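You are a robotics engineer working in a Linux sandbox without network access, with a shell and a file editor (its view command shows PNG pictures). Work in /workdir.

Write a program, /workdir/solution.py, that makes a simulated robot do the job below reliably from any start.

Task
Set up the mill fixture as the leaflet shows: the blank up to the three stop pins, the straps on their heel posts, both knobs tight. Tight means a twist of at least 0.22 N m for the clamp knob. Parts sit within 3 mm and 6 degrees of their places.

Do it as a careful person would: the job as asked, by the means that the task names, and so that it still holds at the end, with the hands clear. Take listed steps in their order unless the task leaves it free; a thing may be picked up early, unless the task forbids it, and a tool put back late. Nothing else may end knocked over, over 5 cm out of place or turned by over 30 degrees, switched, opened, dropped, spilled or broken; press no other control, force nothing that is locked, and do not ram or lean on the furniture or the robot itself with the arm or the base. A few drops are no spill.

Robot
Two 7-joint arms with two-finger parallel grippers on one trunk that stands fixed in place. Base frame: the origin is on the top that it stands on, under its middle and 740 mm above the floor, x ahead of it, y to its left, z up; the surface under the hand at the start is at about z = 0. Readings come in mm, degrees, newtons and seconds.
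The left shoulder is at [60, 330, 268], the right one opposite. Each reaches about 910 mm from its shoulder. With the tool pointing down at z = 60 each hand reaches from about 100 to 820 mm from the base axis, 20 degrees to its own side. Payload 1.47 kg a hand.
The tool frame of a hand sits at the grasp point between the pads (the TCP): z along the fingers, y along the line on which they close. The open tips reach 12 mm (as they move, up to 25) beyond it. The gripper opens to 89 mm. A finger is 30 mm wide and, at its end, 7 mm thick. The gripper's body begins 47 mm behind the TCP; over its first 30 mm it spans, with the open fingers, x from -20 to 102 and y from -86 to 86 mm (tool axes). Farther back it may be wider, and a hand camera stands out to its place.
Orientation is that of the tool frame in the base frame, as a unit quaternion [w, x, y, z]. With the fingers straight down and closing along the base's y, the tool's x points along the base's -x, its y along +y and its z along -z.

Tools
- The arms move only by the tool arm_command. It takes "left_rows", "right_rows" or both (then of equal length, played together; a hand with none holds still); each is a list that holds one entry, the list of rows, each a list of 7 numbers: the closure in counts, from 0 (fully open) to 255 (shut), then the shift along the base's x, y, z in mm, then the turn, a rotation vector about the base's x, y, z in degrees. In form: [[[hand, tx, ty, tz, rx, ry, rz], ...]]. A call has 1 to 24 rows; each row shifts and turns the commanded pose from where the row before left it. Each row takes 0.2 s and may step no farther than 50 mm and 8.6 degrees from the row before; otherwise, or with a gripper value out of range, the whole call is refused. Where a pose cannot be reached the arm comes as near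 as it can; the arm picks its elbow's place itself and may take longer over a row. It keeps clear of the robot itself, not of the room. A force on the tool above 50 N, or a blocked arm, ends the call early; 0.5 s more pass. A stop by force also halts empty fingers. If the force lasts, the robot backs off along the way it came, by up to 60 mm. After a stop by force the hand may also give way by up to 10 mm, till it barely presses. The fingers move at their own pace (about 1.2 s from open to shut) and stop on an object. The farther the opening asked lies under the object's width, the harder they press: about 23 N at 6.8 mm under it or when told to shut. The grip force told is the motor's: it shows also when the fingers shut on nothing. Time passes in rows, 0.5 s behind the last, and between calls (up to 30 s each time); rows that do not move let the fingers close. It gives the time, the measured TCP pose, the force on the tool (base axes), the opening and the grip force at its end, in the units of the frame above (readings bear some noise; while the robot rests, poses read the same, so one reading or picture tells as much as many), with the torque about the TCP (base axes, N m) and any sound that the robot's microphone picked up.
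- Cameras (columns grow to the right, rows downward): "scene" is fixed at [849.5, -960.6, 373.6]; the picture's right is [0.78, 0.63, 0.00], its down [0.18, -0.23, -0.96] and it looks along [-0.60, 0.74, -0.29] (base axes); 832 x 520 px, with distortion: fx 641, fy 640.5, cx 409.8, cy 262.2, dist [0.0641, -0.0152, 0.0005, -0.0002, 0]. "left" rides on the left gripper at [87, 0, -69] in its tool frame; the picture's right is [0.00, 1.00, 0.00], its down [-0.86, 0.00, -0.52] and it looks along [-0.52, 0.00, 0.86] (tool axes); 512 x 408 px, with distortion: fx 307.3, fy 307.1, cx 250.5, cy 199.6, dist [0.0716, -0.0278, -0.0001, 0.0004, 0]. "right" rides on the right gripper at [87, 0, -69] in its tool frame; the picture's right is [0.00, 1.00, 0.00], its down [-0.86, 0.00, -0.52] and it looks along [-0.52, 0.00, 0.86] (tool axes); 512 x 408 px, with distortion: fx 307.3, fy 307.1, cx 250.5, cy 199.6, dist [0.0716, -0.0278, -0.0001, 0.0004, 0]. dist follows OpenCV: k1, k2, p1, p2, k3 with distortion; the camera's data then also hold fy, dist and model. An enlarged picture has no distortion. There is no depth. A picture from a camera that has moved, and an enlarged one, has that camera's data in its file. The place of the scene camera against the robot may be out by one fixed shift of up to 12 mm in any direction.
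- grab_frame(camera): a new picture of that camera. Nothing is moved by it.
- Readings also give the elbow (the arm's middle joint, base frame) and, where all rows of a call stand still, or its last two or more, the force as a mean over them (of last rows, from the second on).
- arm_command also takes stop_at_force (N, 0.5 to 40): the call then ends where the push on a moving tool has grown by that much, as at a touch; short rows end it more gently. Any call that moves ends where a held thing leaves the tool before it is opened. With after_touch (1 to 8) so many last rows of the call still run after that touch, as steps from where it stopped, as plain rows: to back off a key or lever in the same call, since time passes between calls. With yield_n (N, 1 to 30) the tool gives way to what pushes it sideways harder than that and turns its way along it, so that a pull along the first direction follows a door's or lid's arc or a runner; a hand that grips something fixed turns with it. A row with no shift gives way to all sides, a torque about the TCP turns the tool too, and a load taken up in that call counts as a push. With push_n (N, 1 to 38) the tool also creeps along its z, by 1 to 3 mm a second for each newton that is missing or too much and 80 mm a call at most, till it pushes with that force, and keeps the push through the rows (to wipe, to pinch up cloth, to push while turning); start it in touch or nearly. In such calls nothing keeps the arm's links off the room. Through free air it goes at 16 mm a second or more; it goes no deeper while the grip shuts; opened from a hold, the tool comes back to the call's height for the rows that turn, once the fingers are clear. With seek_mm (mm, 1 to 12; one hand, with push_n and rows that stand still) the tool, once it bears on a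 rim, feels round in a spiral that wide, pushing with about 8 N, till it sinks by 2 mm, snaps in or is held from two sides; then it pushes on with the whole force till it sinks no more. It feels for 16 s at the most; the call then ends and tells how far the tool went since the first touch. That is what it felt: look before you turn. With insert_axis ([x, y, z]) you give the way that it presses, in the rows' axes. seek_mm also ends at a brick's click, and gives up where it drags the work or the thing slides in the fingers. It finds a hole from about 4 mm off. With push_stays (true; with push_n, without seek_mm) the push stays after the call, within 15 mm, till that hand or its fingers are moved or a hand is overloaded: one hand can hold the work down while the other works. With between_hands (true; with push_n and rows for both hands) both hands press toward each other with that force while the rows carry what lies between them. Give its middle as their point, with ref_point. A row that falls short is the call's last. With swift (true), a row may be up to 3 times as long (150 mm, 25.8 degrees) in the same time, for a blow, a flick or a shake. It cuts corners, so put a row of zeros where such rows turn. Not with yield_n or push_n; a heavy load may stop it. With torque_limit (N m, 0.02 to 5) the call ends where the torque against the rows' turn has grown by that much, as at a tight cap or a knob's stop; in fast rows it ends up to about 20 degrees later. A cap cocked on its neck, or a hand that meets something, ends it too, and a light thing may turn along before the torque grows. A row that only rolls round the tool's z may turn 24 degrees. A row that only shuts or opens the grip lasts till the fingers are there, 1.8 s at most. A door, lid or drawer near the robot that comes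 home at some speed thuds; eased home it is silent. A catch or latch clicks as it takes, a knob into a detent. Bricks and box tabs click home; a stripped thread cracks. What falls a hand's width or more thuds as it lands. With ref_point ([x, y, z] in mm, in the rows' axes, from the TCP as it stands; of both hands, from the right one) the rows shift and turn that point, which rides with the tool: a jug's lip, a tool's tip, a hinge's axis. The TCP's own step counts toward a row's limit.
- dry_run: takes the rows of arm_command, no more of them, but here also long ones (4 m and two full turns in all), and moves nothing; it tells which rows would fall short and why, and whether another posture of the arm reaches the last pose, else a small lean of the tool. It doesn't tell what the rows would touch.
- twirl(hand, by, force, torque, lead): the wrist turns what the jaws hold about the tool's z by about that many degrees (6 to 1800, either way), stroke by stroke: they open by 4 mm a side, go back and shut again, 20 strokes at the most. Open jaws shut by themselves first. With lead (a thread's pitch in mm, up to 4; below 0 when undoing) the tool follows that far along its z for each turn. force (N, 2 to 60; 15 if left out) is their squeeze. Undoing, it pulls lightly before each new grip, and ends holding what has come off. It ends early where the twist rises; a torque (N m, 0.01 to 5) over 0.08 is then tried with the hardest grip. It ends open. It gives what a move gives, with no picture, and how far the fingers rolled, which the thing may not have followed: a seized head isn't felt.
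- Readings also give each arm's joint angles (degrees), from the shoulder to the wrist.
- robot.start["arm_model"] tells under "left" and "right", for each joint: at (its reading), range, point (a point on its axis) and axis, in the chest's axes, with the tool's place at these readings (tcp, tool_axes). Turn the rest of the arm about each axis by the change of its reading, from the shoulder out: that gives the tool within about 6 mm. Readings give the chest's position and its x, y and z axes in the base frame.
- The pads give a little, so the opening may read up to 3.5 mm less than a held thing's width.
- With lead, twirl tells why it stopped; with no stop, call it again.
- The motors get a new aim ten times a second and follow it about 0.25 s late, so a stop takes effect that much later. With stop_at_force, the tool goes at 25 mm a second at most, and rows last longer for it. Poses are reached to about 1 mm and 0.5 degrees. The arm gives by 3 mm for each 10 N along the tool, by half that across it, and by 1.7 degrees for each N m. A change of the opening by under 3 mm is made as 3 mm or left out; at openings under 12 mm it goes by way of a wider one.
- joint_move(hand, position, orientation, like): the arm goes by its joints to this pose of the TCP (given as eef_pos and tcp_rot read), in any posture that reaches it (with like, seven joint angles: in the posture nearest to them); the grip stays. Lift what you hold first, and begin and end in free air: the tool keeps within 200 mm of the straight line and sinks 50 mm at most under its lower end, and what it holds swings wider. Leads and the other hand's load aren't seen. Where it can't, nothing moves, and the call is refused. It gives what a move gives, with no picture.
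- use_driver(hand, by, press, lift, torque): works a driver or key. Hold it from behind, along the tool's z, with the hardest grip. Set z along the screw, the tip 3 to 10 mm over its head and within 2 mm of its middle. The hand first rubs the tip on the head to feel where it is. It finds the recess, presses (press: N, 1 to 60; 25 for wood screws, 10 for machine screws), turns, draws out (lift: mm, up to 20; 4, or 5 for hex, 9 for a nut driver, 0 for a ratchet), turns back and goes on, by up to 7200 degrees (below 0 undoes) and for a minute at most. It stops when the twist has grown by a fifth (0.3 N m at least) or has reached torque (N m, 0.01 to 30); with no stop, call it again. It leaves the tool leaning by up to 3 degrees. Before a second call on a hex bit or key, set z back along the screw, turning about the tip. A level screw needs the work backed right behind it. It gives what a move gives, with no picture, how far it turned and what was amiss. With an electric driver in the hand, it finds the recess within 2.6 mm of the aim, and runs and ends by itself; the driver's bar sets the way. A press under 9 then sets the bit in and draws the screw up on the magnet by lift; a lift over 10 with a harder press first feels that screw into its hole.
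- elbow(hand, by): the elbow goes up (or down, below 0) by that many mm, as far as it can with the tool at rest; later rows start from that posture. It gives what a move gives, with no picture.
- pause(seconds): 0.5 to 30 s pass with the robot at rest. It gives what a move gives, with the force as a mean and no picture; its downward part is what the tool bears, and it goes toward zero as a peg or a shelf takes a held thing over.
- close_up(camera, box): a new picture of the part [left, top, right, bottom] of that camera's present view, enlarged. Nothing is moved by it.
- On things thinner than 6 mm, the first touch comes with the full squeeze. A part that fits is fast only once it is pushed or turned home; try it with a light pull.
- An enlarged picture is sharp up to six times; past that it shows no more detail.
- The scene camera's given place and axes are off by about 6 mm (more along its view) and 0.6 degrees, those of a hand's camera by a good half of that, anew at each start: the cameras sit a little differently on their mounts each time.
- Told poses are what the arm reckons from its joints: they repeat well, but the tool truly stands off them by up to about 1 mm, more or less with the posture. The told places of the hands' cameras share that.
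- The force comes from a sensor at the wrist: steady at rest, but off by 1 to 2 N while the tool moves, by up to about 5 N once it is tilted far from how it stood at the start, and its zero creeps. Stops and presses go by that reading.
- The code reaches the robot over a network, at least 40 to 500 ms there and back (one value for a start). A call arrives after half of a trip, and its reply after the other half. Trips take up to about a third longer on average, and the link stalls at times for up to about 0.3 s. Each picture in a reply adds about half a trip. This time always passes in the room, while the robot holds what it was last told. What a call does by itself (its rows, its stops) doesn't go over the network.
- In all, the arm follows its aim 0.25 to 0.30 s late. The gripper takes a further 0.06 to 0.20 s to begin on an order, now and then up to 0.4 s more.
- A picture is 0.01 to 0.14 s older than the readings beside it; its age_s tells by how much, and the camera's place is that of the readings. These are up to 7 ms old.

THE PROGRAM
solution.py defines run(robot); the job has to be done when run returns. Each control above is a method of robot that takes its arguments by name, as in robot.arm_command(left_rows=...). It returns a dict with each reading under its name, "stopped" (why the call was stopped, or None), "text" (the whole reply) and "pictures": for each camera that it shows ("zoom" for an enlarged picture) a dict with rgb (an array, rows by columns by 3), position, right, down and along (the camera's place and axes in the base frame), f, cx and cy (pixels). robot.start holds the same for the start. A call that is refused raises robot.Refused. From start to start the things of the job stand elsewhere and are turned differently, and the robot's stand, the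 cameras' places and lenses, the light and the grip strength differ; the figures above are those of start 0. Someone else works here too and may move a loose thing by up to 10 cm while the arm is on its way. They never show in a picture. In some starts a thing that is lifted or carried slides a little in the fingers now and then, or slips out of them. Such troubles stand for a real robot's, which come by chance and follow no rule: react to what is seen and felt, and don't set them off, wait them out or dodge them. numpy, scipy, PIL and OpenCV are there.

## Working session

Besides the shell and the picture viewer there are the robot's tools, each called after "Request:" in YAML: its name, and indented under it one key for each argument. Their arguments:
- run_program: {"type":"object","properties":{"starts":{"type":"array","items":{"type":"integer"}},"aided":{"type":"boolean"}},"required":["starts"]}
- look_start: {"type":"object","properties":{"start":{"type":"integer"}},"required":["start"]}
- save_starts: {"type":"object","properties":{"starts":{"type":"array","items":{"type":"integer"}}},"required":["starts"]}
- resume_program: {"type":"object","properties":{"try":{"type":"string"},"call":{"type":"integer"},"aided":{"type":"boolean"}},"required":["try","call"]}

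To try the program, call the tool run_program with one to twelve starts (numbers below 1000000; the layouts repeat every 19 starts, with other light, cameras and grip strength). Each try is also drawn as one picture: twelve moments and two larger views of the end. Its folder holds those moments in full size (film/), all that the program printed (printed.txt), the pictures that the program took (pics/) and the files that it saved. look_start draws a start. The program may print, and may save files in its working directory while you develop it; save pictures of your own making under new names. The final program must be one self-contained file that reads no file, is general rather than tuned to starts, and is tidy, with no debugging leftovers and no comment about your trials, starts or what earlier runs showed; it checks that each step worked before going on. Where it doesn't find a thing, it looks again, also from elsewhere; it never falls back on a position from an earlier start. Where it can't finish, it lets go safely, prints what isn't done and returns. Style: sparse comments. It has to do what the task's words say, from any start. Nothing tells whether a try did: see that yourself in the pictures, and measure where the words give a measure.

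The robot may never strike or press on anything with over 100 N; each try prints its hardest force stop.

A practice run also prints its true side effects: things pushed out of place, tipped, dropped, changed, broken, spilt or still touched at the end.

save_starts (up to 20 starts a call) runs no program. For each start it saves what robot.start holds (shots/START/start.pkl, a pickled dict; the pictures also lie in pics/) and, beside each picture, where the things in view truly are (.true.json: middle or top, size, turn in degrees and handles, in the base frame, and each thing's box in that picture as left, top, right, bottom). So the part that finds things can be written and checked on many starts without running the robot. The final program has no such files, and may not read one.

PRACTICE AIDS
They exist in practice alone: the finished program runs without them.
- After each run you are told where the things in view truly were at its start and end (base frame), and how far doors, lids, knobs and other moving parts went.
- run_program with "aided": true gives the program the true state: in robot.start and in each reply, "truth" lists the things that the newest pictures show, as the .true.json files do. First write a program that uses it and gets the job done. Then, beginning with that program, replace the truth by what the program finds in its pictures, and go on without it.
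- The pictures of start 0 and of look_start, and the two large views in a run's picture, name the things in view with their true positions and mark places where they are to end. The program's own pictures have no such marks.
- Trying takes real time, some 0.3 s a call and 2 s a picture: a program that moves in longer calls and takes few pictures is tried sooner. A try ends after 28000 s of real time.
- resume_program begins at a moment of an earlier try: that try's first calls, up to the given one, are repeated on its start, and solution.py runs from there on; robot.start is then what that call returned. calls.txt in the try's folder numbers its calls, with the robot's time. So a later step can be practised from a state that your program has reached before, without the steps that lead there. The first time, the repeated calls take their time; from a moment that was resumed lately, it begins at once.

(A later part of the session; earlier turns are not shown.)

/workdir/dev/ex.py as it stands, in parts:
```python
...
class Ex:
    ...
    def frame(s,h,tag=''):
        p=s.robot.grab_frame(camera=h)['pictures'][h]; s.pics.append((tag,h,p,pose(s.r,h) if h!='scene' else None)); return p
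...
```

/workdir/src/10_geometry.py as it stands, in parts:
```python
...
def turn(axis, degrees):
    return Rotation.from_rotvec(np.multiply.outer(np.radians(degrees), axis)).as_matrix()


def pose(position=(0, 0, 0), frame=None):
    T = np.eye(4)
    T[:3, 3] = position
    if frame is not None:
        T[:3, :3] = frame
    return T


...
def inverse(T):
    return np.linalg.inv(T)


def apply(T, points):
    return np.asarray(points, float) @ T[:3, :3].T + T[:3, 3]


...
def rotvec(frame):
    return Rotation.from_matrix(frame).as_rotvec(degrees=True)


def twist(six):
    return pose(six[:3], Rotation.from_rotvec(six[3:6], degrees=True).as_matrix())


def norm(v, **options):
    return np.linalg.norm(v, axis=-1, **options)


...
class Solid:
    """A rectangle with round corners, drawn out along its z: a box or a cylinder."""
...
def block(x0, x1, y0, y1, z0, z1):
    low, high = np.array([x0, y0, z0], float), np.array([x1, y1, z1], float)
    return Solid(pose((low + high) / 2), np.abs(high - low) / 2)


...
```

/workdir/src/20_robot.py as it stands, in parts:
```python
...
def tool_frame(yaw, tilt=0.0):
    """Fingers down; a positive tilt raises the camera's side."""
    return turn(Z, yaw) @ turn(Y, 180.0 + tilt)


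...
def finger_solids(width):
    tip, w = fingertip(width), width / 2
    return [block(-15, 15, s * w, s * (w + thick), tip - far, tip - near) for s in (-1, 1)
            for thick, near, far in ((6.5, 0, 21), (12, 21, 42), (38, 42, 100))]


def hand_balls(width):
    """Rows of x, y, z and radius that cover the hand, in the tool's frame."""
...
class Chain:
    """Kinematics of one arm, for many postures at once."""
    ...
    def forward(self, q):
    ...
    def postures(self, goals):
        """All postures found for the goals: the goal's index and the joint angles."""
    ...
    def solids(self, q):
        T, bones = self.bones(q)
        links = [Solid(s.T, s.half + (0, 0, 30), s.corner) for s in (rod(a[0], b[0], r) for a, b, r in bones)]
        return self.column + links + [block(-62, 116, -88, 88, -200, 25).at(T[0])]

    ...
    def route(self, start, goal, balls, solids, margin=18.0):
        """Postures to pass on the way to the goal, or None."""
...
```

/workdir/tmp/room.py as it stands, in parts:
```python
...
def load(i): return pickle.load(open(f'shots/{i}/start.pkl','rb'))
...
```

```bash
cd /workdir; cat > src/30_view.py <<'E'
# ---------------------------------------------------------------- pictures

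class View:
    """An enlarged picture of a hand camera, with the camera's pose and the fingers that hide part of it."""

    def __init__(self, picture, lens_error, width):
        self.rgb = np.asarray(picture["rgb"], np.float32)
        self.f, self.centre = picture["f"], np.array([picture["cx"], picture["cy"]])
        self.size = np.array(self.rgb.shape[1::-1])
        self.told = pose(picture["position"], np.array([picture[k] for k in ("right", "down", "along")]).T)
        self.tool = self.told @ inverse(LENS)
        self.fingers = [s.at(self.tool) for s in finger_solids(width)]
        self.correct(lens_error)
        self.cache = {}

    def correct(self, lens_error):
        self.T = self.told @ twist(lens_error)
        self.eye = self.T[:3, 3]

    def project(self, points):
        local = (np.asarray(points, float) - self.eye) @ self.T[:3, :3]
        return self.centre + self.f * local[..., :2] / np.maximum(local[..., 2:], 1.0)

    def ground(self, pixels, z):
        """Where the pixels' rays meet the level z."""
        rays = np.c_[(np.reshape(pixels, (-1, 2)) - self.centre) / self.f, np.ones(np.size(pixels) // 2)]
        rays = rays @ self.T[:3, :3].T
        return self.eye + rays * (z - self.eye[2]) / np.minimum(rays[:, 2:], -1e-3)

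    def holds(self, pixels, border=2):
        return ((pixels > border) & (pixels < self.size - 1 - border)).all(-1)

    def scale(self, point):
        """Pixels per mm at a point."""
        return self.f / max(np.dot(point - self.eye, self.T[:3, 2]), 1.0)

    def cover(self, solids, grow=0.0):
        """The pixels that the solids cover."""
        mask = np.zeros(self.rgb.shape[:2], np.uint8)
        for solid in solids:
            points = outline(Solid(solid.T, solid.half + grow, solid.corner + grow), 12)[0]
            points = apply(solid.T, np.vstack([points + s * (solid.half[2] + grow) * Z for s in (-1, 0, 1)]))
            points = points[(points - self.eye) @ self.T[:3, 2] > 8]
            if len(points) > 2:
                pixels = np.clip(self.project(points), -2e4, 2e4).round().astype(np.int32)
                cv2.fillConvexPoly(mask, cv2.convexHull(pixels), 1)
        return mask > 0


def outline(solid, spacing):
    """Points and outward normals round a solid's cross-section, in its own frame."""
    radius, (a, b) = solid.corner, solid.half[:2] - solid.corner
    corners = np.array([(a, b, 0), (-a, b, 0), (-a, -b, 0), (a, -b, 0), (a, b, 0)])
    points, normals = [], []
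    for k in range(4):
        count = max(int(radius * 1.57 / spacing), 3 if radius > 2 else 1)
        angles = np.r_[(np.arange(count) + 0.5) / count * 90, np.full(int(2 * (a, b)[k % 2] / spacing), 90.0)]
        shares = np.r_[np.zeros(count), (np.arange(len(angles) - count) + 0.5) / max(len(angles) - count, 1)]
        normals.append(turn(Z, angles + 90 * k) @ X)
        points.append(corners[k] + np.outer(shares, corners[k + 1] - corners[k]) + radius * normals[-1])
    return np.vstack(points), np.vstack(normals)


def sample(image, pixels):
    """The image's values at pixel places of any shape."""
    places = np.asarray(pixels, np.float32).reshape(-1, 2)
    rows = -(-len(places) // 1024)
    values = cv2.remap(image, np.resize(places, (rows, 1024, 2)), None, cv2.INTER_LINEAR)
    return values.reshape(rows * 1024, *image.shape[2:])[:len(places)].reshape(*np.shape(pixels)[:-1], *image.shape[2:])


E
cat > src/40_arm.py <<'E'
# ---------------------------------------------------------------- moving and looking

PARK = np.array([0.0, -50, 0, 120, 0, 110, 0])


class Arm:
    """One arm with its gripper and camera. Poses are those that its camera reckons with."""

    def __init__(self, robot, side):
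        self.robot, self.side = robot, side
        self.chain = Chain(robot.start["arm_model"][side], np.array(robot.start["chest position"], float))
        self.lens_error = np.zeros(6)
        self.offset = np.zeros(3)
        self.opening = OPEN
        self.read(robot.start)
        self.aim = self.told

    def read(self, reply):
        self.reply = reply
        value = {key[len(self.side) + 1:]: v for key, v in reply.items() if key.startswith(self.side + "_")}
        self.told = pose(value["eef_pos"], Rotation.from_quat(np.roll(value["tcp_rot"], -1)).as_matrix())
        self.joints = np.array(value["joint angles"], float)
        self.width = value["gripper_width"]
        self.force = np.array(value.get("mean force", value["wrist_force"]), float)
        self.moment = np.array(value["moment"], float)

    @property
    def tool(self):
        return pose(self.offset) @ self.told

    def rest(self, seconds=0.5):
        self.read(self.robot.pause(seconds=seconds))

    def travel(self, goal, solids, load=()):
        """Goes by the joints round the solids; tells whether it got there."""
        balls = np.vstack([hand_balls(self.width), *load])
        path = self.chain.route(self.joints, goal, balls, solids)
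        if path is None:
            return False
        for start, end in zip([self.joints] + path, path):
            pieces = int(np.abs(end - start)[:6].max() // 50) + 1
            for q in np.linspace(start, end, pieces + 1)[1:]:
                T = self.chain.forward(q)[0][0]
                try:
                    self.read(self.robot.joint_move(
                        hand=self.side, position=T[:3, 3].tolist(), like=q.tolist(),
                        orientation=np.roll(Rotation.from_matrix(T[:3, :3]).as_quat(), 1).tolist()))
                except self.robot.Refused:
                    return False
                self.aim = self.told if self.reply["stopped"] else T
                if self.reply["stopped"]:
                    return False
        return True

    def rows(self, goal, step=40.0, still=0):
        shift = goal[:3, 3] - self.offset - self.aim[:3, 3]
        swing = rotvec(goal[:3, :3] @ self.aim[:3, :3].T)
        count = int(max(np.ceil(norm(shift) / step), np.ceil(norm(swing) / 8.4), 1))
        closure = float(np.clip((OPEN - self.opening) / 0.3495, 0, 255))
        return [[closure, *(shift / count).tolist(), *(swing / count).tolist()]] * count + [[closure] + [0.0] * 6] * still

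    def can_move(self, goal):
        reply = self.robot.dry_run(**{self.side + "_rows": [self.rows(goal)[:24]]})
        return "fall short" not in reply["text"]

    def move(self, goal, step=40.0, still=0, **options):
        """Goes straight to the goal; tells whether nothing stopped it."""
        rows = self.rows(goal, step, still)
        self.aim = pose(-self.offset) @ goal
        for k in range(0, len(rows), 24):
            self.read(self.robot.arm_command(**{self.side + "_rows": [rows[k:k + 24]]}, **options))
            if self.reply["stopped"] or "out of reach" in self.reply["text"]:
                self.aim = self.told
                return False
        return True

    def shift(self, vector, **options):
        return self.move(pose(self.offset + vector) @ self.aim, **options)

    def grip(self, opening):
        self.opening = float(np.clip(opening, 0, OPEN))
        self.shift(np.zeros(3))

    def look(self, points=None, box=(0, 0, 512, 408)):
        """An enlarged picture of the points, or of a box of the camera's view."""
        if points is not None:
            local = apply(inverse(self.tool @ LENS @ twist(self.lens_error)), points)
            ray = local[:, :2] / np.maximum(local[:, 2:], 20)
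            pixels = 307.2 * ray * (1 + 0.06 * np.minimum(norm(ray, keepdims=True), 1) ** 2) + (250.5, 199.6)
            half = np.array([256, 204]) * np.clip((np.ptp(pixels, axis=0) / (512, 408)).max(), 1 / 6, 1)
            middle = np.clip((pixels.min(0) + pixels.max(0)) / 2, half, (512, 408) - half)
            box = np.r_[middle - half, middle + half]
        reply = self.robot.close_up(camera=self.side, box=[int(round(edge)) for edge in box])
        view = View(reply["pictures"]["zoom"], self.lens_error, self.width)
        self.offset = view.tool[:3, 3] - self.told[:3, 3]
        return view


E
cat > dev/load.py <<'E'
import glob
def source(upto='99'):
    return ''.join(open(f).read() for f in sorted(glob.glob('/workdir/src/*.py')) if f.split('/')[-1][:2]<=upto)
E
cat > solution.py <<'E'
import sys,pickle; sys.path.insert(0,'/workdir/dev')
import load; exec(load.source('40'))
def run(robot):
    arms=[Arm(robot,s) for s in ('left','right')]
    for a in arms: a.shift(Z*(420-a.tool[2,3]))
    unknown=[TABLE,block(250,2000,-2000,2000,0,290)]+TRUNK
    for k in (0,1,0):
        a,b=arms[k],arms[1-k]
        if abs(a.joints-PARK).max()>10: print('park',a.side,a.travel(PARK,unknown+b.chain.solids(b.joints)),a.joints,a.reply['time'])
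    out=[]
    for k,sg in ((0,1),(1,-1)):
        a,b=arms[k],arms[1-k]
        i,q=a.chain.postures(np.array([pose((290,60*sg,450),tool_frame(180,31))]))
        print(a.travel(q[0],unknown+b.chain.solids(b.joints)),a.joints,a.reply['time']); a.rest()
        out.append([a.look()]+[a.look(box=(x,y,x+282,y+225)) for x in (0,230) for y in (0,183)])
        if k==0: a.travel(PARK,unknown+b.chain.solids(b.joints))
    pickle.dump(robot.start['truth'],open('truth.pkl','wb'))
E
```

```text
(no output)
```

Request:
run_program:
  starts: [0,1,2,3,4,5,6,7,9,13,14,15]
  aided: true

```text
start 0: the program ran to its end; ended at 27 s after 23 calls; force stops 0; side effects: none; picture: runs/006_start0/film.png
truly, at the start (base frame, mm): stop pin middle [117.0, -92.0, 16.0], turned -146.0 degrees; stop pin middle [71.0, -158.0, 16.0], turned 76.0 degrees; stop pin middle [189.0, -94.0, 16.0], turned -154.0 degrees; heel post middle [400.0, -114.0, 23.0], turned -160.0 degrees; heel post middle [205.0, -159.0, 23.0], turned -27.0 degrees; aluminium blank middle [236.0, -390.0, 13.0], turned 51.0 degrees; strap clamp middle [381.0, -455.0, 5.0], turned 87.0 degrees; strap clamp middle [568.0, -464.0, 5.0], turned -36.0 degrees; height puck middle [25.0, -126.0, 19.0], turned -139.0 degrees; clamp knob middle [507.0, -516.0, 12.0], turned -124.0 degrees; clamp knob middle [638.0, -334.0, 12.0], turned 65.0 degrees; pin rack middle [267.0, -72.0, 11.0], turned -45.0 degrees; fixture leaflet middle [627.0, -99.0, 133.0], turned -43.0 degrees
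truly, at the end (base frame, mm): stop pin middle [117.0, -92.0, 16.0], turned -146.0 degrees; stop pin middle [71.0, -158.0, 16.0], turned 76.0 degrees; stop pin middle [189.0, -94.0, 16.0], turned -154.0 degrees; heel post middle [400.0, -114.0, 23.0], turned -160.0 degrees; heel post middle [205.0, -159.0, 23.0], turned -27.0 degrees; aluminium blank middle [236.0, -390.0, 13.0], turned 51.0 degrees; strap clamp middle [381.0, -455.0, 5.0], turned 87.0 degrees; strap clamp middle [568.0, -464.0, 5.0], turned -36.0 degrees; height puck middle [25.0, -126.0, 19.0], turned -139.0 degrees; clamp knob middle [507.0, -516.0, 12.0], turned -124.0 degrees; clamp knob middle [638.0, -334.0, 12.0], turned 65.0 degrees; reel of wire middle [232.0, 402.0, 22.0], turned -35.0 degrees; pin rack middle [267.0, -72.0, 11.0], turned -45.0 degrees
park left True [ 0.000e+00 -5.020e+01  0.000e+00  1.201e+02  0.000e+00  1.099e+02
 -1.000e-01] 5.6
park right True [ 2.000e-01 -5.020e+01 -1.000e-01  1.201e+02 -1.000e-01  1.098e+02
  1.000e-01] 10.2
True [ 61.3 -34.    4.3 119.2 -25.8  81.8  65.9] 14.2
True [ 61.6 -33.9   4.1 118.9 -25.7  82.   65.9] 24.1

start 1: the program ran to its end; ended at 27 s after 24 calls; force stops 0; side effects: none; picture: runs/006_start1/film.png
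truly, at the start (base frame, mm): stop pin middle [651.0, 370.0, 16.0], turned 120.0 degrees; stop pin middle [352.0, 547.0, 16.0], turned -52.0 degrees; stop pin middle [677.0, 387.0, 16.0], turned -129.0 degrees; heel post middle [598.0, 514.0, 23.0], turned 149.0 degrees; heel post middle [530.0, 231.0, 23.0], turned -37.0 degrees; aluminium blank middle [679.0, 273.0, 13.0], turned -65.0 degrees; strap clamp middle [379.0, 78.0, 5.0], turned 20.0 degrees; strap clamp middle [76.0, 92.0, 5.0], turned -133.0 degrees; height puck middle [566.0, 253.0, 19.0], turned 103.0 degrees; clamp knob middle [175.0, 43.0, 12.0], turned -74.0 degrees; clamp knob middle [88.0, -87.0, 12.0], turned -107.0 degrees; fixture leaflet middle [513.0, -23.0, 133.0], turned -133.0 degrees; pin rack middle [564.0, 369.0, 11.0], turned -135.0 degrees
truly, at the end (base frame, mm): stop pin middle [651.0, 370.0, 16.0], turned 120.0 degrees; stop pin middle [352.0, 547.0, 16.0], turned -52.0 degrees; stop pin middle [677.0, 387.0, 16.0], turned -129.0 degrees; heel post middle [598.0, 514.0, 23.0], turned 149.0 degrees; heel post middle [530.0, 231.0, 23.0], turned -37.0 degrees; aluminium blank middle [679.0, 273.0, 13.0], turned -65.0 degrees; strap clamp middle [379.0, 78.0, 5.0], turned 20.0 degrees; strap clamp middle [76.0, 92.0, 5.0], turned -133.0 degrees; height puck middle [566.0, 253.0, 19.0], turned 103.0 degrees; clamp knob middle [175.0, 43.0, 12.0], turned -74.0 degrees; clamp knob middle [88.0, -87.0, 12.0], turned -107.0 degrees; fixture leaflet middle [513.0, -23.0, 133.0], turned -133.0 degrees
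park left True [-2.00e-01 -5.01e+01  1.00e-01  1.20e+02  0.00e+00  1.10e+02  1.00e-01] 7.3
park right True [ -0.3 -50.    0.2 120.    0.  110.2   0. ] 11.9
True [ 61.7 -34.1   4.2 119.3 -26.1  81.9  66.5] 15.3
True [ 61.2 -34.    4.4 119.2 -25.7  81.8  66. ] 24.6

start 2: the program ran to its end; ended at 23 s after 23 calls; force stops 0; side effects: none; picture: runs/006_start2/film.png
truly, at the start (base frame, mm): stop pin middle [597.0, 465.0, 16.0], turned 173.0 degrees; stop pin middle [493.0, 562.0, 16.0], turned 123.0 degrees; stop pin middle [537.0, 323.0, 25.0], turned -103.0 degrees; heel post middle [251.0, 359.0, 23.0], turned -6.0 degrees; heel post middle [369.0, 54.0, 23.0], turned 128.0 degrees; aluminium blank middle [708.0, 358.0, 13.0], turned 16.0 degrees; strap clamp middle [472.0, 130.0, 5.0], turned -26.0 degrees; strap clamp middle [78.0, 64.0, 5.0], turned -147.0 degrees; height puck middle [583.0, 544.0, 19.0], turned -126.0 degrees; clamp knob middle [167.0, 5.0, 12.0], turned 22.0 degrees; fixture leaflet middle [605.0, 36.0, 133.0], turned -134.0 degrees; pin rack middle [567.0, 352.0, 11.0], turned -137.0 degrees
truly, at the end (base frame, mm): stop pin middle [597.0, 465.0, 16.0], turned 173.0 degrees; stop pin middle [493.0, 562.0, 16.0], turned 123.0 degrees; stop pin middle [537.0, 323.0, 25.0], turned -103.0 degrees; heel post middle [251.0, 359.0, 23.0], turned -6.0 degrees; heel post middle [369.0, 54.0, 23.0], turned 128.0 degrees; aluminium blank middle [708.0, 358.0, 13.0], turned 16.0 degrees; strap clamp middle [472.0, 130.0, 5.0], turned -26.0 degrees; strap clamp middle [78.0, 64.0, 5.0], turned -147.0 degrees; height puck middle [583.0, 544.0, 19.0], turned -126.0 degrees; clamp knob middle [167.0, 5.0,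 12.0], turned 22.0 degrees; clamp knob middle [242.0, -19.0, 12.0], turned 171.0 degrees
park left True [ 3.000e-01 -5.010e+01 -1.000e-01  1.202e+02 -2.000e-01  1.098e+02
  1.000e-01] 6.3
park right True [-1.000e-01 -5.000e+01  0.000e+00  1.201e+02  2.000e-01  1.101e+02
  1.000e-01] 10.6
True [ 61.5 -34.    4.4 119.1 -26.1  82.   66.3] 13.4
True [ 61.5 -34.    4.2 119.1 -25.6  81.8  66.1] 21.2

start 3: the program ran to its end; ended at 23 s after 23 calls; force stops 0; side effects: none; picture: runs/006_start3/film.png
truly, at the start (base frame, mm): stop pin middle [388.0, 466.0, 16.0], turned -43.0 degrees; stop pin middle [500.0, 360.0, 7.0], turned 137.0 degrees; stop pin middle [446.0, 494.0, 16.0], turned 123.0 degrees; heel post middle [699.0, 266.0, 23.0], turned 154.0 degrees; heel post middle [725.0, 594.0, 23.0], turned -81.0 degrees; aluminium blank middle [751.0, 501.0, 13.0], turned -70.0 degrees; strap clamp middle [233.0, -65.0, 5.0], turned 52.0 degrees; strap clamp middle [345.0, 359.0, 5.0], turned 45.0 degrees; height puck middle [536.0, 434.0, 19.0], turned -16.0 degrees; clamp knob middle [482.0, 390.0, 12.0], turned 47.0 degrees; clamp knob middle [192.0, 128.0, 12.0], turned 43.0 degrees; fixture leaflet middle [531.0, -2.0, 133.0], turned -127.0 degrees
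truly, at the end (base frame, mm): stop pin middle [388.0, 466.0, 16.0], turned -43.0 degrees; stop pin middle [500.0, 360.0, 7.0], turned 137.0 degrees; stop pin middle [446.0, 494.0, 16.0], turned 123.0 degrees; heel post middle [699.0, 266.0, 23.0], turned 154.0 degrees; heel post middle [725.0, 594.0, 23.0], turned -81.0 degrees; aluminium blank middle [751.0, 501.0, 13.0], turned -70.0 degrees; strap clamp middle [233.0, -65.0, 5.0], turned 52.0 degrees; strap clamp middle [345.0, 359.0, 5.0], turned 45.0 degrees; height puck middle [536.0, 434.0, 19.0], turned -16.0 degrees; clamp knob middle [482.0, 390.0, 12.0], turned 47.0 degrees; clamp knob middle [192.0, 128.0, 12.0], turned 43.0 degrees; fixture leaflet middle [531.0, -2.0, 133.0], turned -127.0 degrees
park left True [  0.4 -50.2   0.  120.2  -0.2 109.8   0.4] 6.1
park right True [ 1.000e-01 -5.020e+01 -1.000e-01  1.202e+02  1.000e-01  1.098e+02
 -1.000e-01] 10.5
True [ 61.4 -33.9   4.2 119.  -25.6  81.9  66. ] 13.5
True [ 61.5 -34.2   4.2 119.3 -25.8  81.7  66.2] 21.4

start 4: the program ran to its end; ended at 27 s after 24 calls; force stops 0; side effects: none; picture: runs/006_start4/film.png
truly, at the start (base frame, mm): stop pin middle [808.0, 432.0, 16.0], turned 8.0 degrees; stop pin middle [635.0, 247.0, 16.0], turned 8.0 degrees; stop pin middle [452.0, 110.0, 16.0], turned 0.0 degrees; heel post middle [336.0, 78.0, 23.0], turned -21.0 degrees; heel post middle [510.0, 146.0, 23.0], turned 44.0 degrees; aluminium blank middle [466.0, 571.0, 13.0], turned -81.0 degrees; strap clamp middle [243.0, 53.0, 5.0], turned -135.0 degrees; strap clamp middle [83.0, 92.0, 5.0], turned -10.0 degrees; height puck middle [296.0, 270.0, 19.0], turned -165.0 degrees; clamp knob middle [306.0, 10.0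, 12.0], turned -94.0 degrees; clamp knob middle [194.0, 119.0, 12.0], turned 132.0 degrees; fixture leaflet middle [512.0, -36.0, 133.0], turned -133.0 degrees; pin rack middle [635.0, 369.0, 11.0], turned -135.0 degrees
truly, at the end (base frame, mm): stop pin middle [808.0, 432.0, 16.0], turned 8.0 degrees; stop pin middle [635.0, 247.0, 16.0], turned 8.0 degrees; stop pin middle [452.0, 110.0, 16.0], turned 0.0 degrees; heel post middle [336.0, 78.0, 23.0], turned -21.0 degrees; heel post middle [510.0, 146.0, 23.0], turned 44.0 degrees; aluminium blank middle [466.0, 571.0, 13.0], turned -81.0 degrees; strap clamp middle [243.0, 53.0, 5.0], turned -135.0 degrees; strap clamp middle [83.0, 92.0, 5.0], turned -10.0 degrees; height puck middle [296.0, 270.0, 19.0], turned -165.0 degrees; clamp knob middle [306.0, 10.0, 12.0], turned -94.0 degrees; clamp knob middle [194.0, 119.0, 12.0], turned 132.0 degrees; fixture leaflet middle [512.0, -36.0, 133.0], turned -133.0 degrees
park left True [ 2.000e-01 -5.020e+01  0.000e+00  1.202e+02 -1.000e-01  1.098e+02
  1.000e-01] 7.1
park right True [-2.000e-01 -5.020e+01  1.000e-01  1.202e+02  0.000e+00  1.099e+02
 -1.000e-01] 11.7
True [ 61.6 -34.    4.2 119.  -25.8  81.9  66.1] 15.0
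True [ 61.5 -34.1   4.3 119.3 -26.   81.7  66.1] 24.2

start 5: the program ran to its end; ended at 27 s after 24 calls; force stops 0; side effects: none; picture: runs/006_start5/film.png
truly, at the start (base frame, mm): stop pin middle [241.0, -67.0, 16.0], turned 172.0 degrees; stop pin middle [421.0, -4.0, 16.0], turned 160.0 degrees; stop pin middle [188.0, -103.0, 16.0], turned 115.0 degrees; heel post middle [537.0, -103.0, 23.0], turned -53.0 degrees; heel post middle [311.0, 88.0, 23.0], turned -161.0 degrees; aluminium blank middle [359.0, -359.0, 13.0], turned 85.0 degrees; strap clamp middle [643.0, -289.0, 5.0], turned -119.0 degrees; strap clamp middle [606.0, -201.0, 5.0], turned -28.0 degrees; height puck middle [462.0, -72.0, 19.0], turned -30.0 degrees; clamp knob middle [412.0, -100.0, 12.0], turned 115.0 degrees; clamp knob middle [508.0, -519.0, 12.0], turned 40.0 degrees; fixture leaflet middle [625.0, -4.0, 133.0], turned -46.0 degrees; pin rack middle [267.0, -1.0, 11.0], turned -45.0 degrees
truly, at the end (base frame, mm): stop pin middle [241.0, -67.0, 16.0], turned 172.0 degrees; stop pin middle [421.0, -4.0, 16.0], turned 160.0 degrees; stop pin middle [188.0, -103.0, 16.0], turned 115.0 degrees; heel post middle [537.0, -103.0, 23.0], turned -53.0 degrees; heel post middle [311.0, 88.0, 23.0], turned -161.0 degrees; aluminium blank middle [359.0, -359.0, 13.0], turned 85.0 degrees; strap clamp middle [643.0, -289.0, 5.0], turned -119.0 degrees; strap clamp middle [606.0, -201.0, 5.0], turned -28.0 degrees; height puck middle [462.0, -72.0, 19.0], turned -30.0 degrees; clamp knob middle [412.0, -100.0, 12.0], turned 115.0 degrees; clamp knob middle [508.0, -519.0, 12.0], turned 40.0 degrees; reel of wire middle [232.0, 472.0, 22.0],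 turned -35.0 degrees; pin rack middle [267.0, -1.0, 11.0], turned -45.0 degrees
park left True [ 0.000e+00 -5.010e+01  0.000e+00  1.201e+02 -1.000e-01  1.100e+02
  0.000e+00] 7.6
park right True [ 3.000e-01 -4.980e+01 -2.000e-01  1.200e+02 -1.000e-01  1.101e+02
  0.000e+00] 12.4
True [ 61.7 -34.    4.1 119.1 -25.7  82.   66.1] 15.6
True [ 61.6 -34.    4.1 119.1 -25.7  81.9  65.9] 24.7

start 6: the program ran to its end; ended at 25 s after 24 calls; force stops 0; side effects: none; picture: runs/006_start6/film.png
truly, at the start (base frame, mm): stop pin middle [610.0, 244.0, 16.0], turned 158.0 degrees; stop pin middle [537.0, 433.0, 16.0], turned -74.0 degrees; stop pin middle [477.0, 517.0, 16.0], turned 21.0 degrees; heel post middle [505.0, 482.0, 23.0], turned -115.0 degrees; heel post middle [335.0, 559.0, 23.0], turned 120.0 degrees; aluminium blank middle [242.0, 476.0, 13.0], turned 2.0 degrees; strap clamp middle [186.0, 93.0, 5.0], turned 129.0 degrees; strap clamp middle [139.0, -140.0, 5.0], turned 169.0 degrees; height puck middle [697.0, 388.0, 19.0], turned -83.0 degrees; clamp knob middle [229.0, 321.0, 12.0], turned 122.0 degrees; clamp knob middle [90.0, -36.0, 12.0], turned -159.0 degrees; fixture leaflet middle [461.0, 54.0, 133.0], turned -137.0 degrees; pin rack middle [564.0, 369.0, 11.0], turned -135.0 degrees
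truly, at the end (base frame, mm): stop pin middle [610.0, 244.0, 16.0], turned 158.0 degrees; stop pin middle [537.0, 433.0, 16.0], turned -74.0 degrees; stop pin middle [477.0, 517.0, 16.0], turned 21.0 degrees; heel post middle [505.0, 482.0, 23.0], turned -115.0 degrees; heel post middle [335.0, 559.0, 23.0], turned 120.0 degrees; aluminium blank middle [242.0, 476.0, 13.0], turned 2.0 degrees; strap clamp middle [186.0, 93.0, 5.0], turned 129.0 degrees; strap clamp middle [139.0, -140.0, 5.0], turned 169.0 degrees; height puck middle [697.0, 388.0, 19.0], turned -83.0 degrees; clamp knob middle [229.0, 321.0, 12.0], turned 122.0 degrees; clamp knob middle [90.0, -36.0, 12.0], turned -159.0 degrees; fixture leaflet middle [461.0, 54.0, 133.0], turned -137.0 degrees
park left True [ 2.000e-01 -5.030e+01 -1.000e-01  1.203e+02  0.000e+00  1.098e+02
  1.000e-01] 7.0
park right True [-2.000e-01 -5.020e+01  2.000e-01  1.202e+02 -1.000e-01  1.098e+02
  1.000e-01] 11.4
True [ 61.6 -34.3   4.1 119.5 -25.9  81.5  66.1] 14.5
True [ 61.5 -33.9   4.2 119.  -25.7  82.   66. ] 23.0

start 7: the program ran to its end; ended at 22 s after 24 calls; force stops 0; side effects: none; picture: runs/006_start7/film.png
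truly, at the start (base frame, mm): stop pin middle [317.0, 285.0, 16.0], turned 93.0 degrees; stop pin middle [464.0, 362.0, 16.0], turned -142.0 degrees; stop pin middle [561.0, 239.0, 7.0], turned 49.0 degrees; heel post middle [583.0, 442.0, 23.0], turned 15.0 degrees; heel post middle [681.0, 386.0, 9.0], turned -135.0 degrees; aluminium blank middle [718.0, 577.0, 13.0], turned -37.0 degrees; strap clamp middle [294.0, 34.0, 5.0], turned -111.0 degrees; strap clamp middle [233.0, 275.0, 5.0], turned 83.0 degrees; height puck middle [711.0, 436.0, 19.0], turned 13.0 degrees; clamp knob middle [191.0, 42.0, 12.0], turned -103.0 degrees; clamp knob middle [163.0, -26.0, 12.0], turned -56.0 degrees; fixture leaflet middle [534.0, -23.0, 133.0], turned -129.0 degrees
truly, at the end (base frame, mm): stop pin middle [317.0, 285.0, 16.0], turned 93.0 degrees; stop pin middle [464.0, 362.0, 16.0], turned -142.0 degrees; stop pin middle [561.0, 239.0, 7.0], turned 49.0 degrees; heel post middle [583.0, 442.0, 23.0], turned 15.0 degrees; heel post middle [681.0, 386.0, 9.0], turned -135.0 degrees; aluminium blank middle [718.0, 577.0, 13.0], turned -37.0 degrees; strap clamp middle [294.0, 34.0, 5.0], turned -111.0 degrees; strap clamp middle [233.0, 275.0, 5.0], turned 83.0 degrees; height puck middle [711.0, 436.0, 19.0], turned 13.0 degrees; clamp knob middle [191.0, 42.0, 12.0], turned -103.0 degrees; clamp knob middle [163.0, -26.0, 12.0], turned -56.0 degrees; fixture leaflet middle [534.0, -23.0, 133.0], turned -129.0 degrees
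park left True [ 1.000e-01 -5.020e+01  0.000e+00  1.202e+02  0.000e+00  1.099e+02
 -1.000e-01] 6.4
park right True [ 1.000e-01 -5.010e+01  0.000e+00  1.201e+02 -2.000e-01  1.098e+02
  0.000e+00] 10.7
True [ 61.7 -34.    4.1 119.1 -25.8  81.8  66. ] 13.7
True [ 61.6 -34.1   4.2 119.3 -25.7  81.8  66. ] 20.9

start 9: the program ran to its end; ended at 26 s after 24 calls; force stops 0; side effects: none; picture: runs/006_start9/film.png
truly, at the start (base frame, mm): stop pin middle [477.0, 442.0, 16.0], turned -174.0 degrees; stop pin middle [684.0, 296.0, 16.0], turned -120.0 degrees; stop pin middle [495.0, 358.0, 16.0], turned 68.0 degrees; heel post middle [317.0, 361.0, 23.0], turned 125.0 degrees; heel post middle [454.0, 110.0, 23.0], turned -87.0 degrees; aluminium blank middle [416.0, 39.0, 13.0], turned 12.0 degrees; strap clamp middle [276.0, 251.0, 5.0], turned 173.0 degrees; strap clamp middle [131.0, 29.0, 5.0], turned 104.0 degrees; height puck middle [367.0, 387.0, 19.0], turned -73.0 degrees; clamp knob middle [190.0, -80.0, 12.0], turned 114.0 degrees; clamp knob middle [54.0, -108.0, 12.0], turned 21.0 degrees; fixture leaflet middle [591.0, -47.0, 133.0], turned -129.0 degrees; pin rack middle [564.0, 298.0, 11.0], turned -135.0 degrees
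truly, at the end (base frame, mm): stop pin middle [477.0, 442.0, 16.0], turned -174.0 degrees; stop pin middle [684.0, 296.0, 16.0], turned -120.0 degrees; stop pin middle [495.0, 358.0, 16.0], turned 68.0 degrees; heel post middle [317.0, 361.0, 23.0], turned 125.0 degrees; heel post middle [454.0, 110.0, 23.0], turned -87.0 degrees; aluminium blank middle [416.0, 39.0, 13.0], turned 12.0 degrees; strap clamp middle [276.0, 251.0, 5.0], turned 173.0 degrees; strap clamp middle [131.0, 29.0, 5.0], turned 104.0 degrees; height puck middle [367.0, 387.0, 19.0], turned -73.0 degrees; clamp knob middle [190.0, -80.0, 12.0], turned 114.0 degrees; clamp knob middle [54.0, -108.0, 12.0], turned 21.0 degrees
park left True [ 4.000e-01 -5.020e+01 -1.000e-01  1.201e+02 -1.000e-01  1.100e+02
  4.000e-01] 6.3
park right True [ 1.000e-01 -4.990e+01  0.000e+00  1.199e+02 -1.000e-01  1.101e+02
  2.000e-01] 11.6
True [ 61.6 -33.9   4.2 119.  -25.8  82.   66. ] 14.9
True [ 61.3 -34.1   4.5 119.3 -25.8  81.7  66.3] 23.8

start 13: the program ran to its end; ended at 24 s after 23 calls; force stops 0; side effects: none; picture: runs/006_start13/film.png
truly, at the start (base frame, mm): stop pin middle [163.0, 458.0, 16.0], turned -123.0 degrees; stop pin middle [360.0, 264.0, 16.0], turned -162.0 degrees; heel post middle [191.0, 376.0, 23.0], turned -170.0 degrees; aluminium blank middle [347.0, 89.0, 13.0], turned -132.0 degrees; strap clamp middle [315.0, -334.0, 5.0], turned -53.0 degrees; height puck middle [178.0, 229.0, 19.0], turned 44.0 degrees; clamp knob middle [329.0, -174.0, 12.0], turned -107.0 degrees; fixture leaflet middle [517.0, 148.0, 133.0], turned -90.0 degrees; pin rack middle [288.0, 310.0, 11.0], turned -90.0 degrees; reel of wire middle [598.0, 670.0, 22.0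], turned -80.0 degrees
truly, at the end (base frame, mm): stop pin middle [163.0, 458.0, 16.0], turned -123.0 degrees; stop pin middle [148.0, 97.0, 16.0], turned 58.0 degrees; stop pin middle [360.0, 264.0, 16.0], turned -162.0 degrees; heel post middle [191.0, 376.0, 23.0], turned -170.0 degrees; aluminium blank middle [347.0, 89.0, 13.0], turned -132.0 degrees; strap clamp middle [315.0, -334.0, 5.0], turned -53.0 degrees; strap clamp middle [183.0, -338.0, 5.0], turned -61.0 degrees; height puck middle [178.0, 229.0, 19.0], turned 44.0 degrees; clamp knob middle [211.0, -194.0, 12.0], turned 160.0 degrees; clamp knob middle [329.0, -174.0, 12.0], turned -107.0 degrees; pin rack middle [288.0, 310.0, 11.0], turned -90.0 degrees
park left True [ 0.00e+00 -5.01e+01  0.00e+00  1.20e+02 -1.00e-01  1.10e+02 -1.00e-01] 6.5
park right True [-2.000e-01 -5.010e+01  0.000e+00  1.202e+02  1.000e-01  1.099e+02
 -1.000e-01] 10.8
True [ 61.5 -34.    4.2 119.1 -25.8  81.8  66. ] 13.9
True [ 61.2 -34.1   4.4 119.  -25.7  82.   66. ] 22.5

start 14: the program ran to its end; ended at 29 s after 24 calls; force stops 0; side effects: none; picture: runs/006_start14/film.png
truly, at the start (base frame, mm): stop pin middle [132.0, 219.0, 16.0], turned 75.0 degrees; stop pin middle [118.0, -107.0, 16.0], turned 30.0 degrees; stop pin middle [293.0, 31.0, 16.0], turned -164.0 degrees; heel post middle [320.0, -38.0, 23.0], turned -17.0 degrees; heel post middle [218.0, -251.0, 23.0], turned 144.0 degrees; aluminium blank middle [-125.0, 21.0, 13.0], turned 0.0 degrees; strap clamp middle [404.0, -366.0, 5.0], turned 4.0 degrees; strap clamp middle [636.0, -308.0, 5.0], turned 34.0 degrees; height puck middle [156.0, 165.0, 19.0], turned 95.0 degrees; clamp knob middle [433.0, -138.0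, 12.0], turned 101.0 degrees; clamp knob middle [246.0, -374.0, 12.0], turned -96.0 degrees; fixture leaflet middle [536.0, -1.0, 133.0], turned -48.0 degrees
truly, at the end (base frame, mm): stop pin middle [132.0, 219.0, 16.0], turned 75.0 degrees; stop pin middle [118.0, -107.0, 16.0], turned 30.0 degrees; stop pin middle [293.0, 31.0, 16.0], turned -164.0 degrees; heel post middle [320.0, -38.0, 23.0], turned -17.0 degrees; heel post middle [218.0, -251.0, 23.0], turned 144.0 degrees; aluminium blank middle [-125.0, 21.0, 13.0], turned 0.0 degrees; strap clamp middle [404.0, -366.0, 5.0], turned 4.0 degrees; strap clamp middle [636.0, -308.0, 5.0], turned 34.0 degrees; height puck middle [156.0, 165.0, 19.0], turned 95.0 degrees; clamp knob middle [433.0, -138.0, 12.0], turned 101.0 degrees; clamp knob middle [246.0, -374.0, 12.0], turned -96.0 degrees; fixture leaflet middle [536.0, -1.0, 133.0], turned -48.0 degrees
park left True [-2.0e-01 -5.0e+01 -1.0e-01  1.2e+02  2.0e-01  1.1e+02  0.0e+00] 7.2
park right True [ 1.000e-01 -5.020e+01  0.000e+00  1.202e+02 -1.000e-01  1.098e+02
  1.000e-01] 12.1
True [ 61.4 -34.1   4.4 119.3 -25.9  81.8  66.2] 15.4
True [ 61.7 -34.1   4.3 119.3 -26.   81.8  66.2] 25.6

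start 15: the program ran to its end; ended at 24 s after 24 calls; force stops 0; side effects: none; picture: runs/006_start15/film.png
truly, at the start (base frame, mm): stop pin middle [363.0, 261.0, 16.0], turned -166.0 degrees; stop pin middle [335.0, 164.0, 16.0], turned 92.0 degrees; stop pin middle [103.0, 202.0, 16.0], turned -167.0 degrees; heel post middle [416.0, 494.0, 23.0], turned 164.0 degrees; heel post middle [317.0, 601.0, 23.0], turned -91.0 degrees; aluminium blank middle [114.0, 464.0, 13.0], turned 40.0 degrees; strap clamp middle [42.0, 122.0, 5.0], turned -16.0 degrees; strap clamp middle [113.0, -167.0, 5.0], turned 99.0 degrees; height puck middle [407.0, 181.0, 19.0], turned 96.0 degrees; clamp knob middle [344.0, 93.0, 12.0], turned -12.0 degrees; fixture leaflet middle [534.0, 115.0, 133.0], turned -91.0 degrees; pin rack middle [288.0, 410.0, 11.0], turned -90.0 degrees
truly, at the end (base frame, mm): stop pin middle [363.0, 261.0, 16.0], turned -166.0 degrees; stop pin middle [335.0, 164.0, 16.0], turned 92.0 degrees; stop pin middle [103.0, 202.0, 16.0], turned -167.0 degrees; heel post middle [416.0, 494.0, 23.0], turned 164.0 degrees; heel post middle [317.0, 601.0, 23.0], turned -91.0 degrees; aluminium blank middle [114.0, 464.0, 13.0], turned 40.0 degrees; strap clamp middle [42.0, 122.0, 5.0], turned -16.0 degrees; strap clamp middle [113.0, -167.0, 5.0], turned 99.0 degrees; height puck middle [407.0, 181.0, 19.0], turned 96.0 degrees; clamp knob middle [344.0, 93.0, 12.0], turned -12.0 degrees; clamp knob middle [123.0, 68.0, 12.0], turned 162.0 degrees; pin rack middle [288.0, 410.0, 11.0], turned -90.0 degrees
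park left True [ 1.000e-01 -5.010e+01  1.000e-01  1.201e+02 -1.000e-01  1.101e+02
 -1.000e-01] 7.0
park right True [-1.000e-01 -5.020e+01  2.000e-01  1.202e+02  0.000e+00  1.099e+02
  0.000e+00] 11.3
True [ 61.4 -34.    4.3 119.1 -25.8  81.9  65.9] 14.4
True [ 61.4 -34.    4.2 119.1 -25.7  81.8  66.1] 22.0
```

```bash
cd /workdir; ls runs; for d in $(ls -d runs/* | tail -12); do echo $d; cat $d/printed.txt | cut -c1-200; done | head -40; ls $d/pics
```

```text
002_start0
003_start7
004_start0
005_start0
006_start0
006_start1
006_start13
006_start14
006_start15
006_start2
006_start3
006_start4
006_start5
006_start6
006_start7
006_start9
runs/006_start0
park left True [ 0.000e+00 -5.020e+01  0.000e+00  1.201e+02  0.000e+00  1.099e+02
 -1.000e-01] 5.6
park right True [ 2.000e-01 -5.020e+01 -1.000e-01  1.201e+02 -1.000e-01  1.098e+02
  1.000e-01] 10.2
True [ 61.3 -34.    4.3 119.2 -25.8  81.8  65.9] 14.2
True [ 61.6 -33.9   4.1 118.9 -25.7  82.   65.9] 24.1
runs/006_start1
park left True [-2.00e-01 -5.01e+01  1.00e-01  1.20e+02  0.00e+00  1.10e+02  1.00e-01] 7.3
park right True [ -0.3 -50.    0.2 120.    0.  110.2   0. ] 11.9
True [ 61.7 -34.1   4.2 119.3 -26.1  81.9  66.5] 15.3
True [ 61.2 -34.    4.4 119.2 -25.7  81.8  66. ] 24.6
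runs/006_start13
park left True [ 0.00e+00 -5.01e+01  0.00e+00  1.20e+02 -1.00e-01  1.10e+02 -1.00e-01] 6.5
park right True [-2.000e-01 -5.010e+01  0.000e+00  1.202e+02  1.000e-01  1.099e+02
 -1.000e-01] 10.8
True [ 61.5 -34.    4.2 119.1 -25.8  81.8  66. ] 13.9
True [ 61.2 -34.1   4.4 119.  -25.7  82.   66. ] 22.5
runs/006_start14
park left True [-2.0e-01 -5.0e+01 -1.0e-01  1.2e+02  2.0e-01  1.1e+02  0.0e+00] 7.2
park right True [ 1.000e-01 -5.020e+01  0.000e+00  1.202e+02 -1.000e-01  1.098e+02
  1.000e-01] 12.1
True [ 61.4 -34.1   4.4 119.3 -25.9  81.8  66.2] 15.4
True [ 61.7 -34.1   4.3 119.3 -26.   81.8  66.2] 25.6
runs/006_start15
park left True [ 1.000e-01 -5.010e+01  1.000e-01  1.201e+02 -1.000e-01  1.101e+02
 -1.000e-01] 7.0
park right True [-1.000e-01 -5.020e+01  2.000e-01  1.202e+02  0.000e+00  1.099e+02
  0.000e+00] 11.3
True [ 61.4 -34.    4.3 119.1 -25.8  81.9  65.9] 14.4
True [ 61.4 -34.    4.2 119.1 -25.7  81.8  66.1] 22.0
runs/006_start2
park left True [ 3.000e-01 -5.010e+01 -1.000e-01  1.202e+02 -2.000e-01  1.098e+02
  1.000e-01] 6.3
park right True [-1.000e-01 -5.000e+01  0.000e+00  1.201e+02  2.000e-01  1.101e+02
  1.000e-01] 10.6
True [ 61.5 -34.    4.4 119.1 -26.1  82.   66.3] 13.4
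True [ 61.5 -34.    4.2 119.1 -25.6  81.8  66.1] 21.2
runs/006_start3
park left True [  0.4 -50.2   0.  120.2  -0.2 109.8   0.4] 6.1ls: cannot access '/pics': No such file or directory
```

```bash
cd /workdir; cat > dev/offline.py <<'E'
import sys,json,glob,pickle,time; sys.path.insert(0,'/workdir/dev')
import load; exec(load.source())
np.set_printoptions(precision=1,suppress=True,linewidth=170)
def pic(f):
    p=json.load(open(f[:-4]+'.json')); p['rgb']=cv2.imread(f)[:,:,::-1]; return p
def zooms(d): return sorted(glob.glob(d+'/pics/*_zoom.png'))
def mont(ims,cols,out='/workdir/tmp/m.png',scale=1):
    h=max(i.shape[0] for i in ims); w=max(i.shape[1] for i in ims)
    M=np.zeros((-(-len(ims)//cols)*h,cols*w,3),np.uint8)
    for k,i in enumerate(ims):
        if i.ndim==2: i=np.dstack([i]*3)
        M[k//cols*h:k//cols*h+i.shape[0],k%cols*w:k%cols*w+i.shape[1]]=np.clip(i,0,255)[:,:,::-1]
    if scale!=1: M=cv2.resize(M,None,fx=scale,fy=scale,interpolation=cv2.INTER_AREA)
    cv2.imwrite(out,M)
def label(im,t,p=(4,16),c=(255,0,255),s=.5):
    cv2.putText(im,str(t),(int(p[0]),int(p[1])),0,s,c,1); return im
def dots(im,uv,c=(0,255,0),r=1):
    for u in np.reshape(uv,(-1,2)): cv2.circle(im,(int(round(np.clip(u[0],-1e4,1e4))),int(round(np.clip(u[1],-1e4,1e4)))),r,c,-1)
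    return im
def truth(i):
    seen={}
    for c in ('scene','left','right'):
        for t in json.load(open(f'/workdir/shots/{i%19}/pics/000_{c}.true.json'))['things']: seen[(t['name'],tuple(t['centre']))]=t
    return list(seen.values())
E
cat > tmp/t3.py <<'E'
exec(open('dev/offline.py').read())
ims=[]
for k,i in enumerate([0,1,2,3,4,5,6,7,9,13,14,15]):
    ims.append(label(pic(zooms(f'runs/006_start{i}')[5*(k%2)])['rgb'].copy(),i))
mont(ims,3)
E
python3 tmp/t3.py
```

```text
(no output)
```

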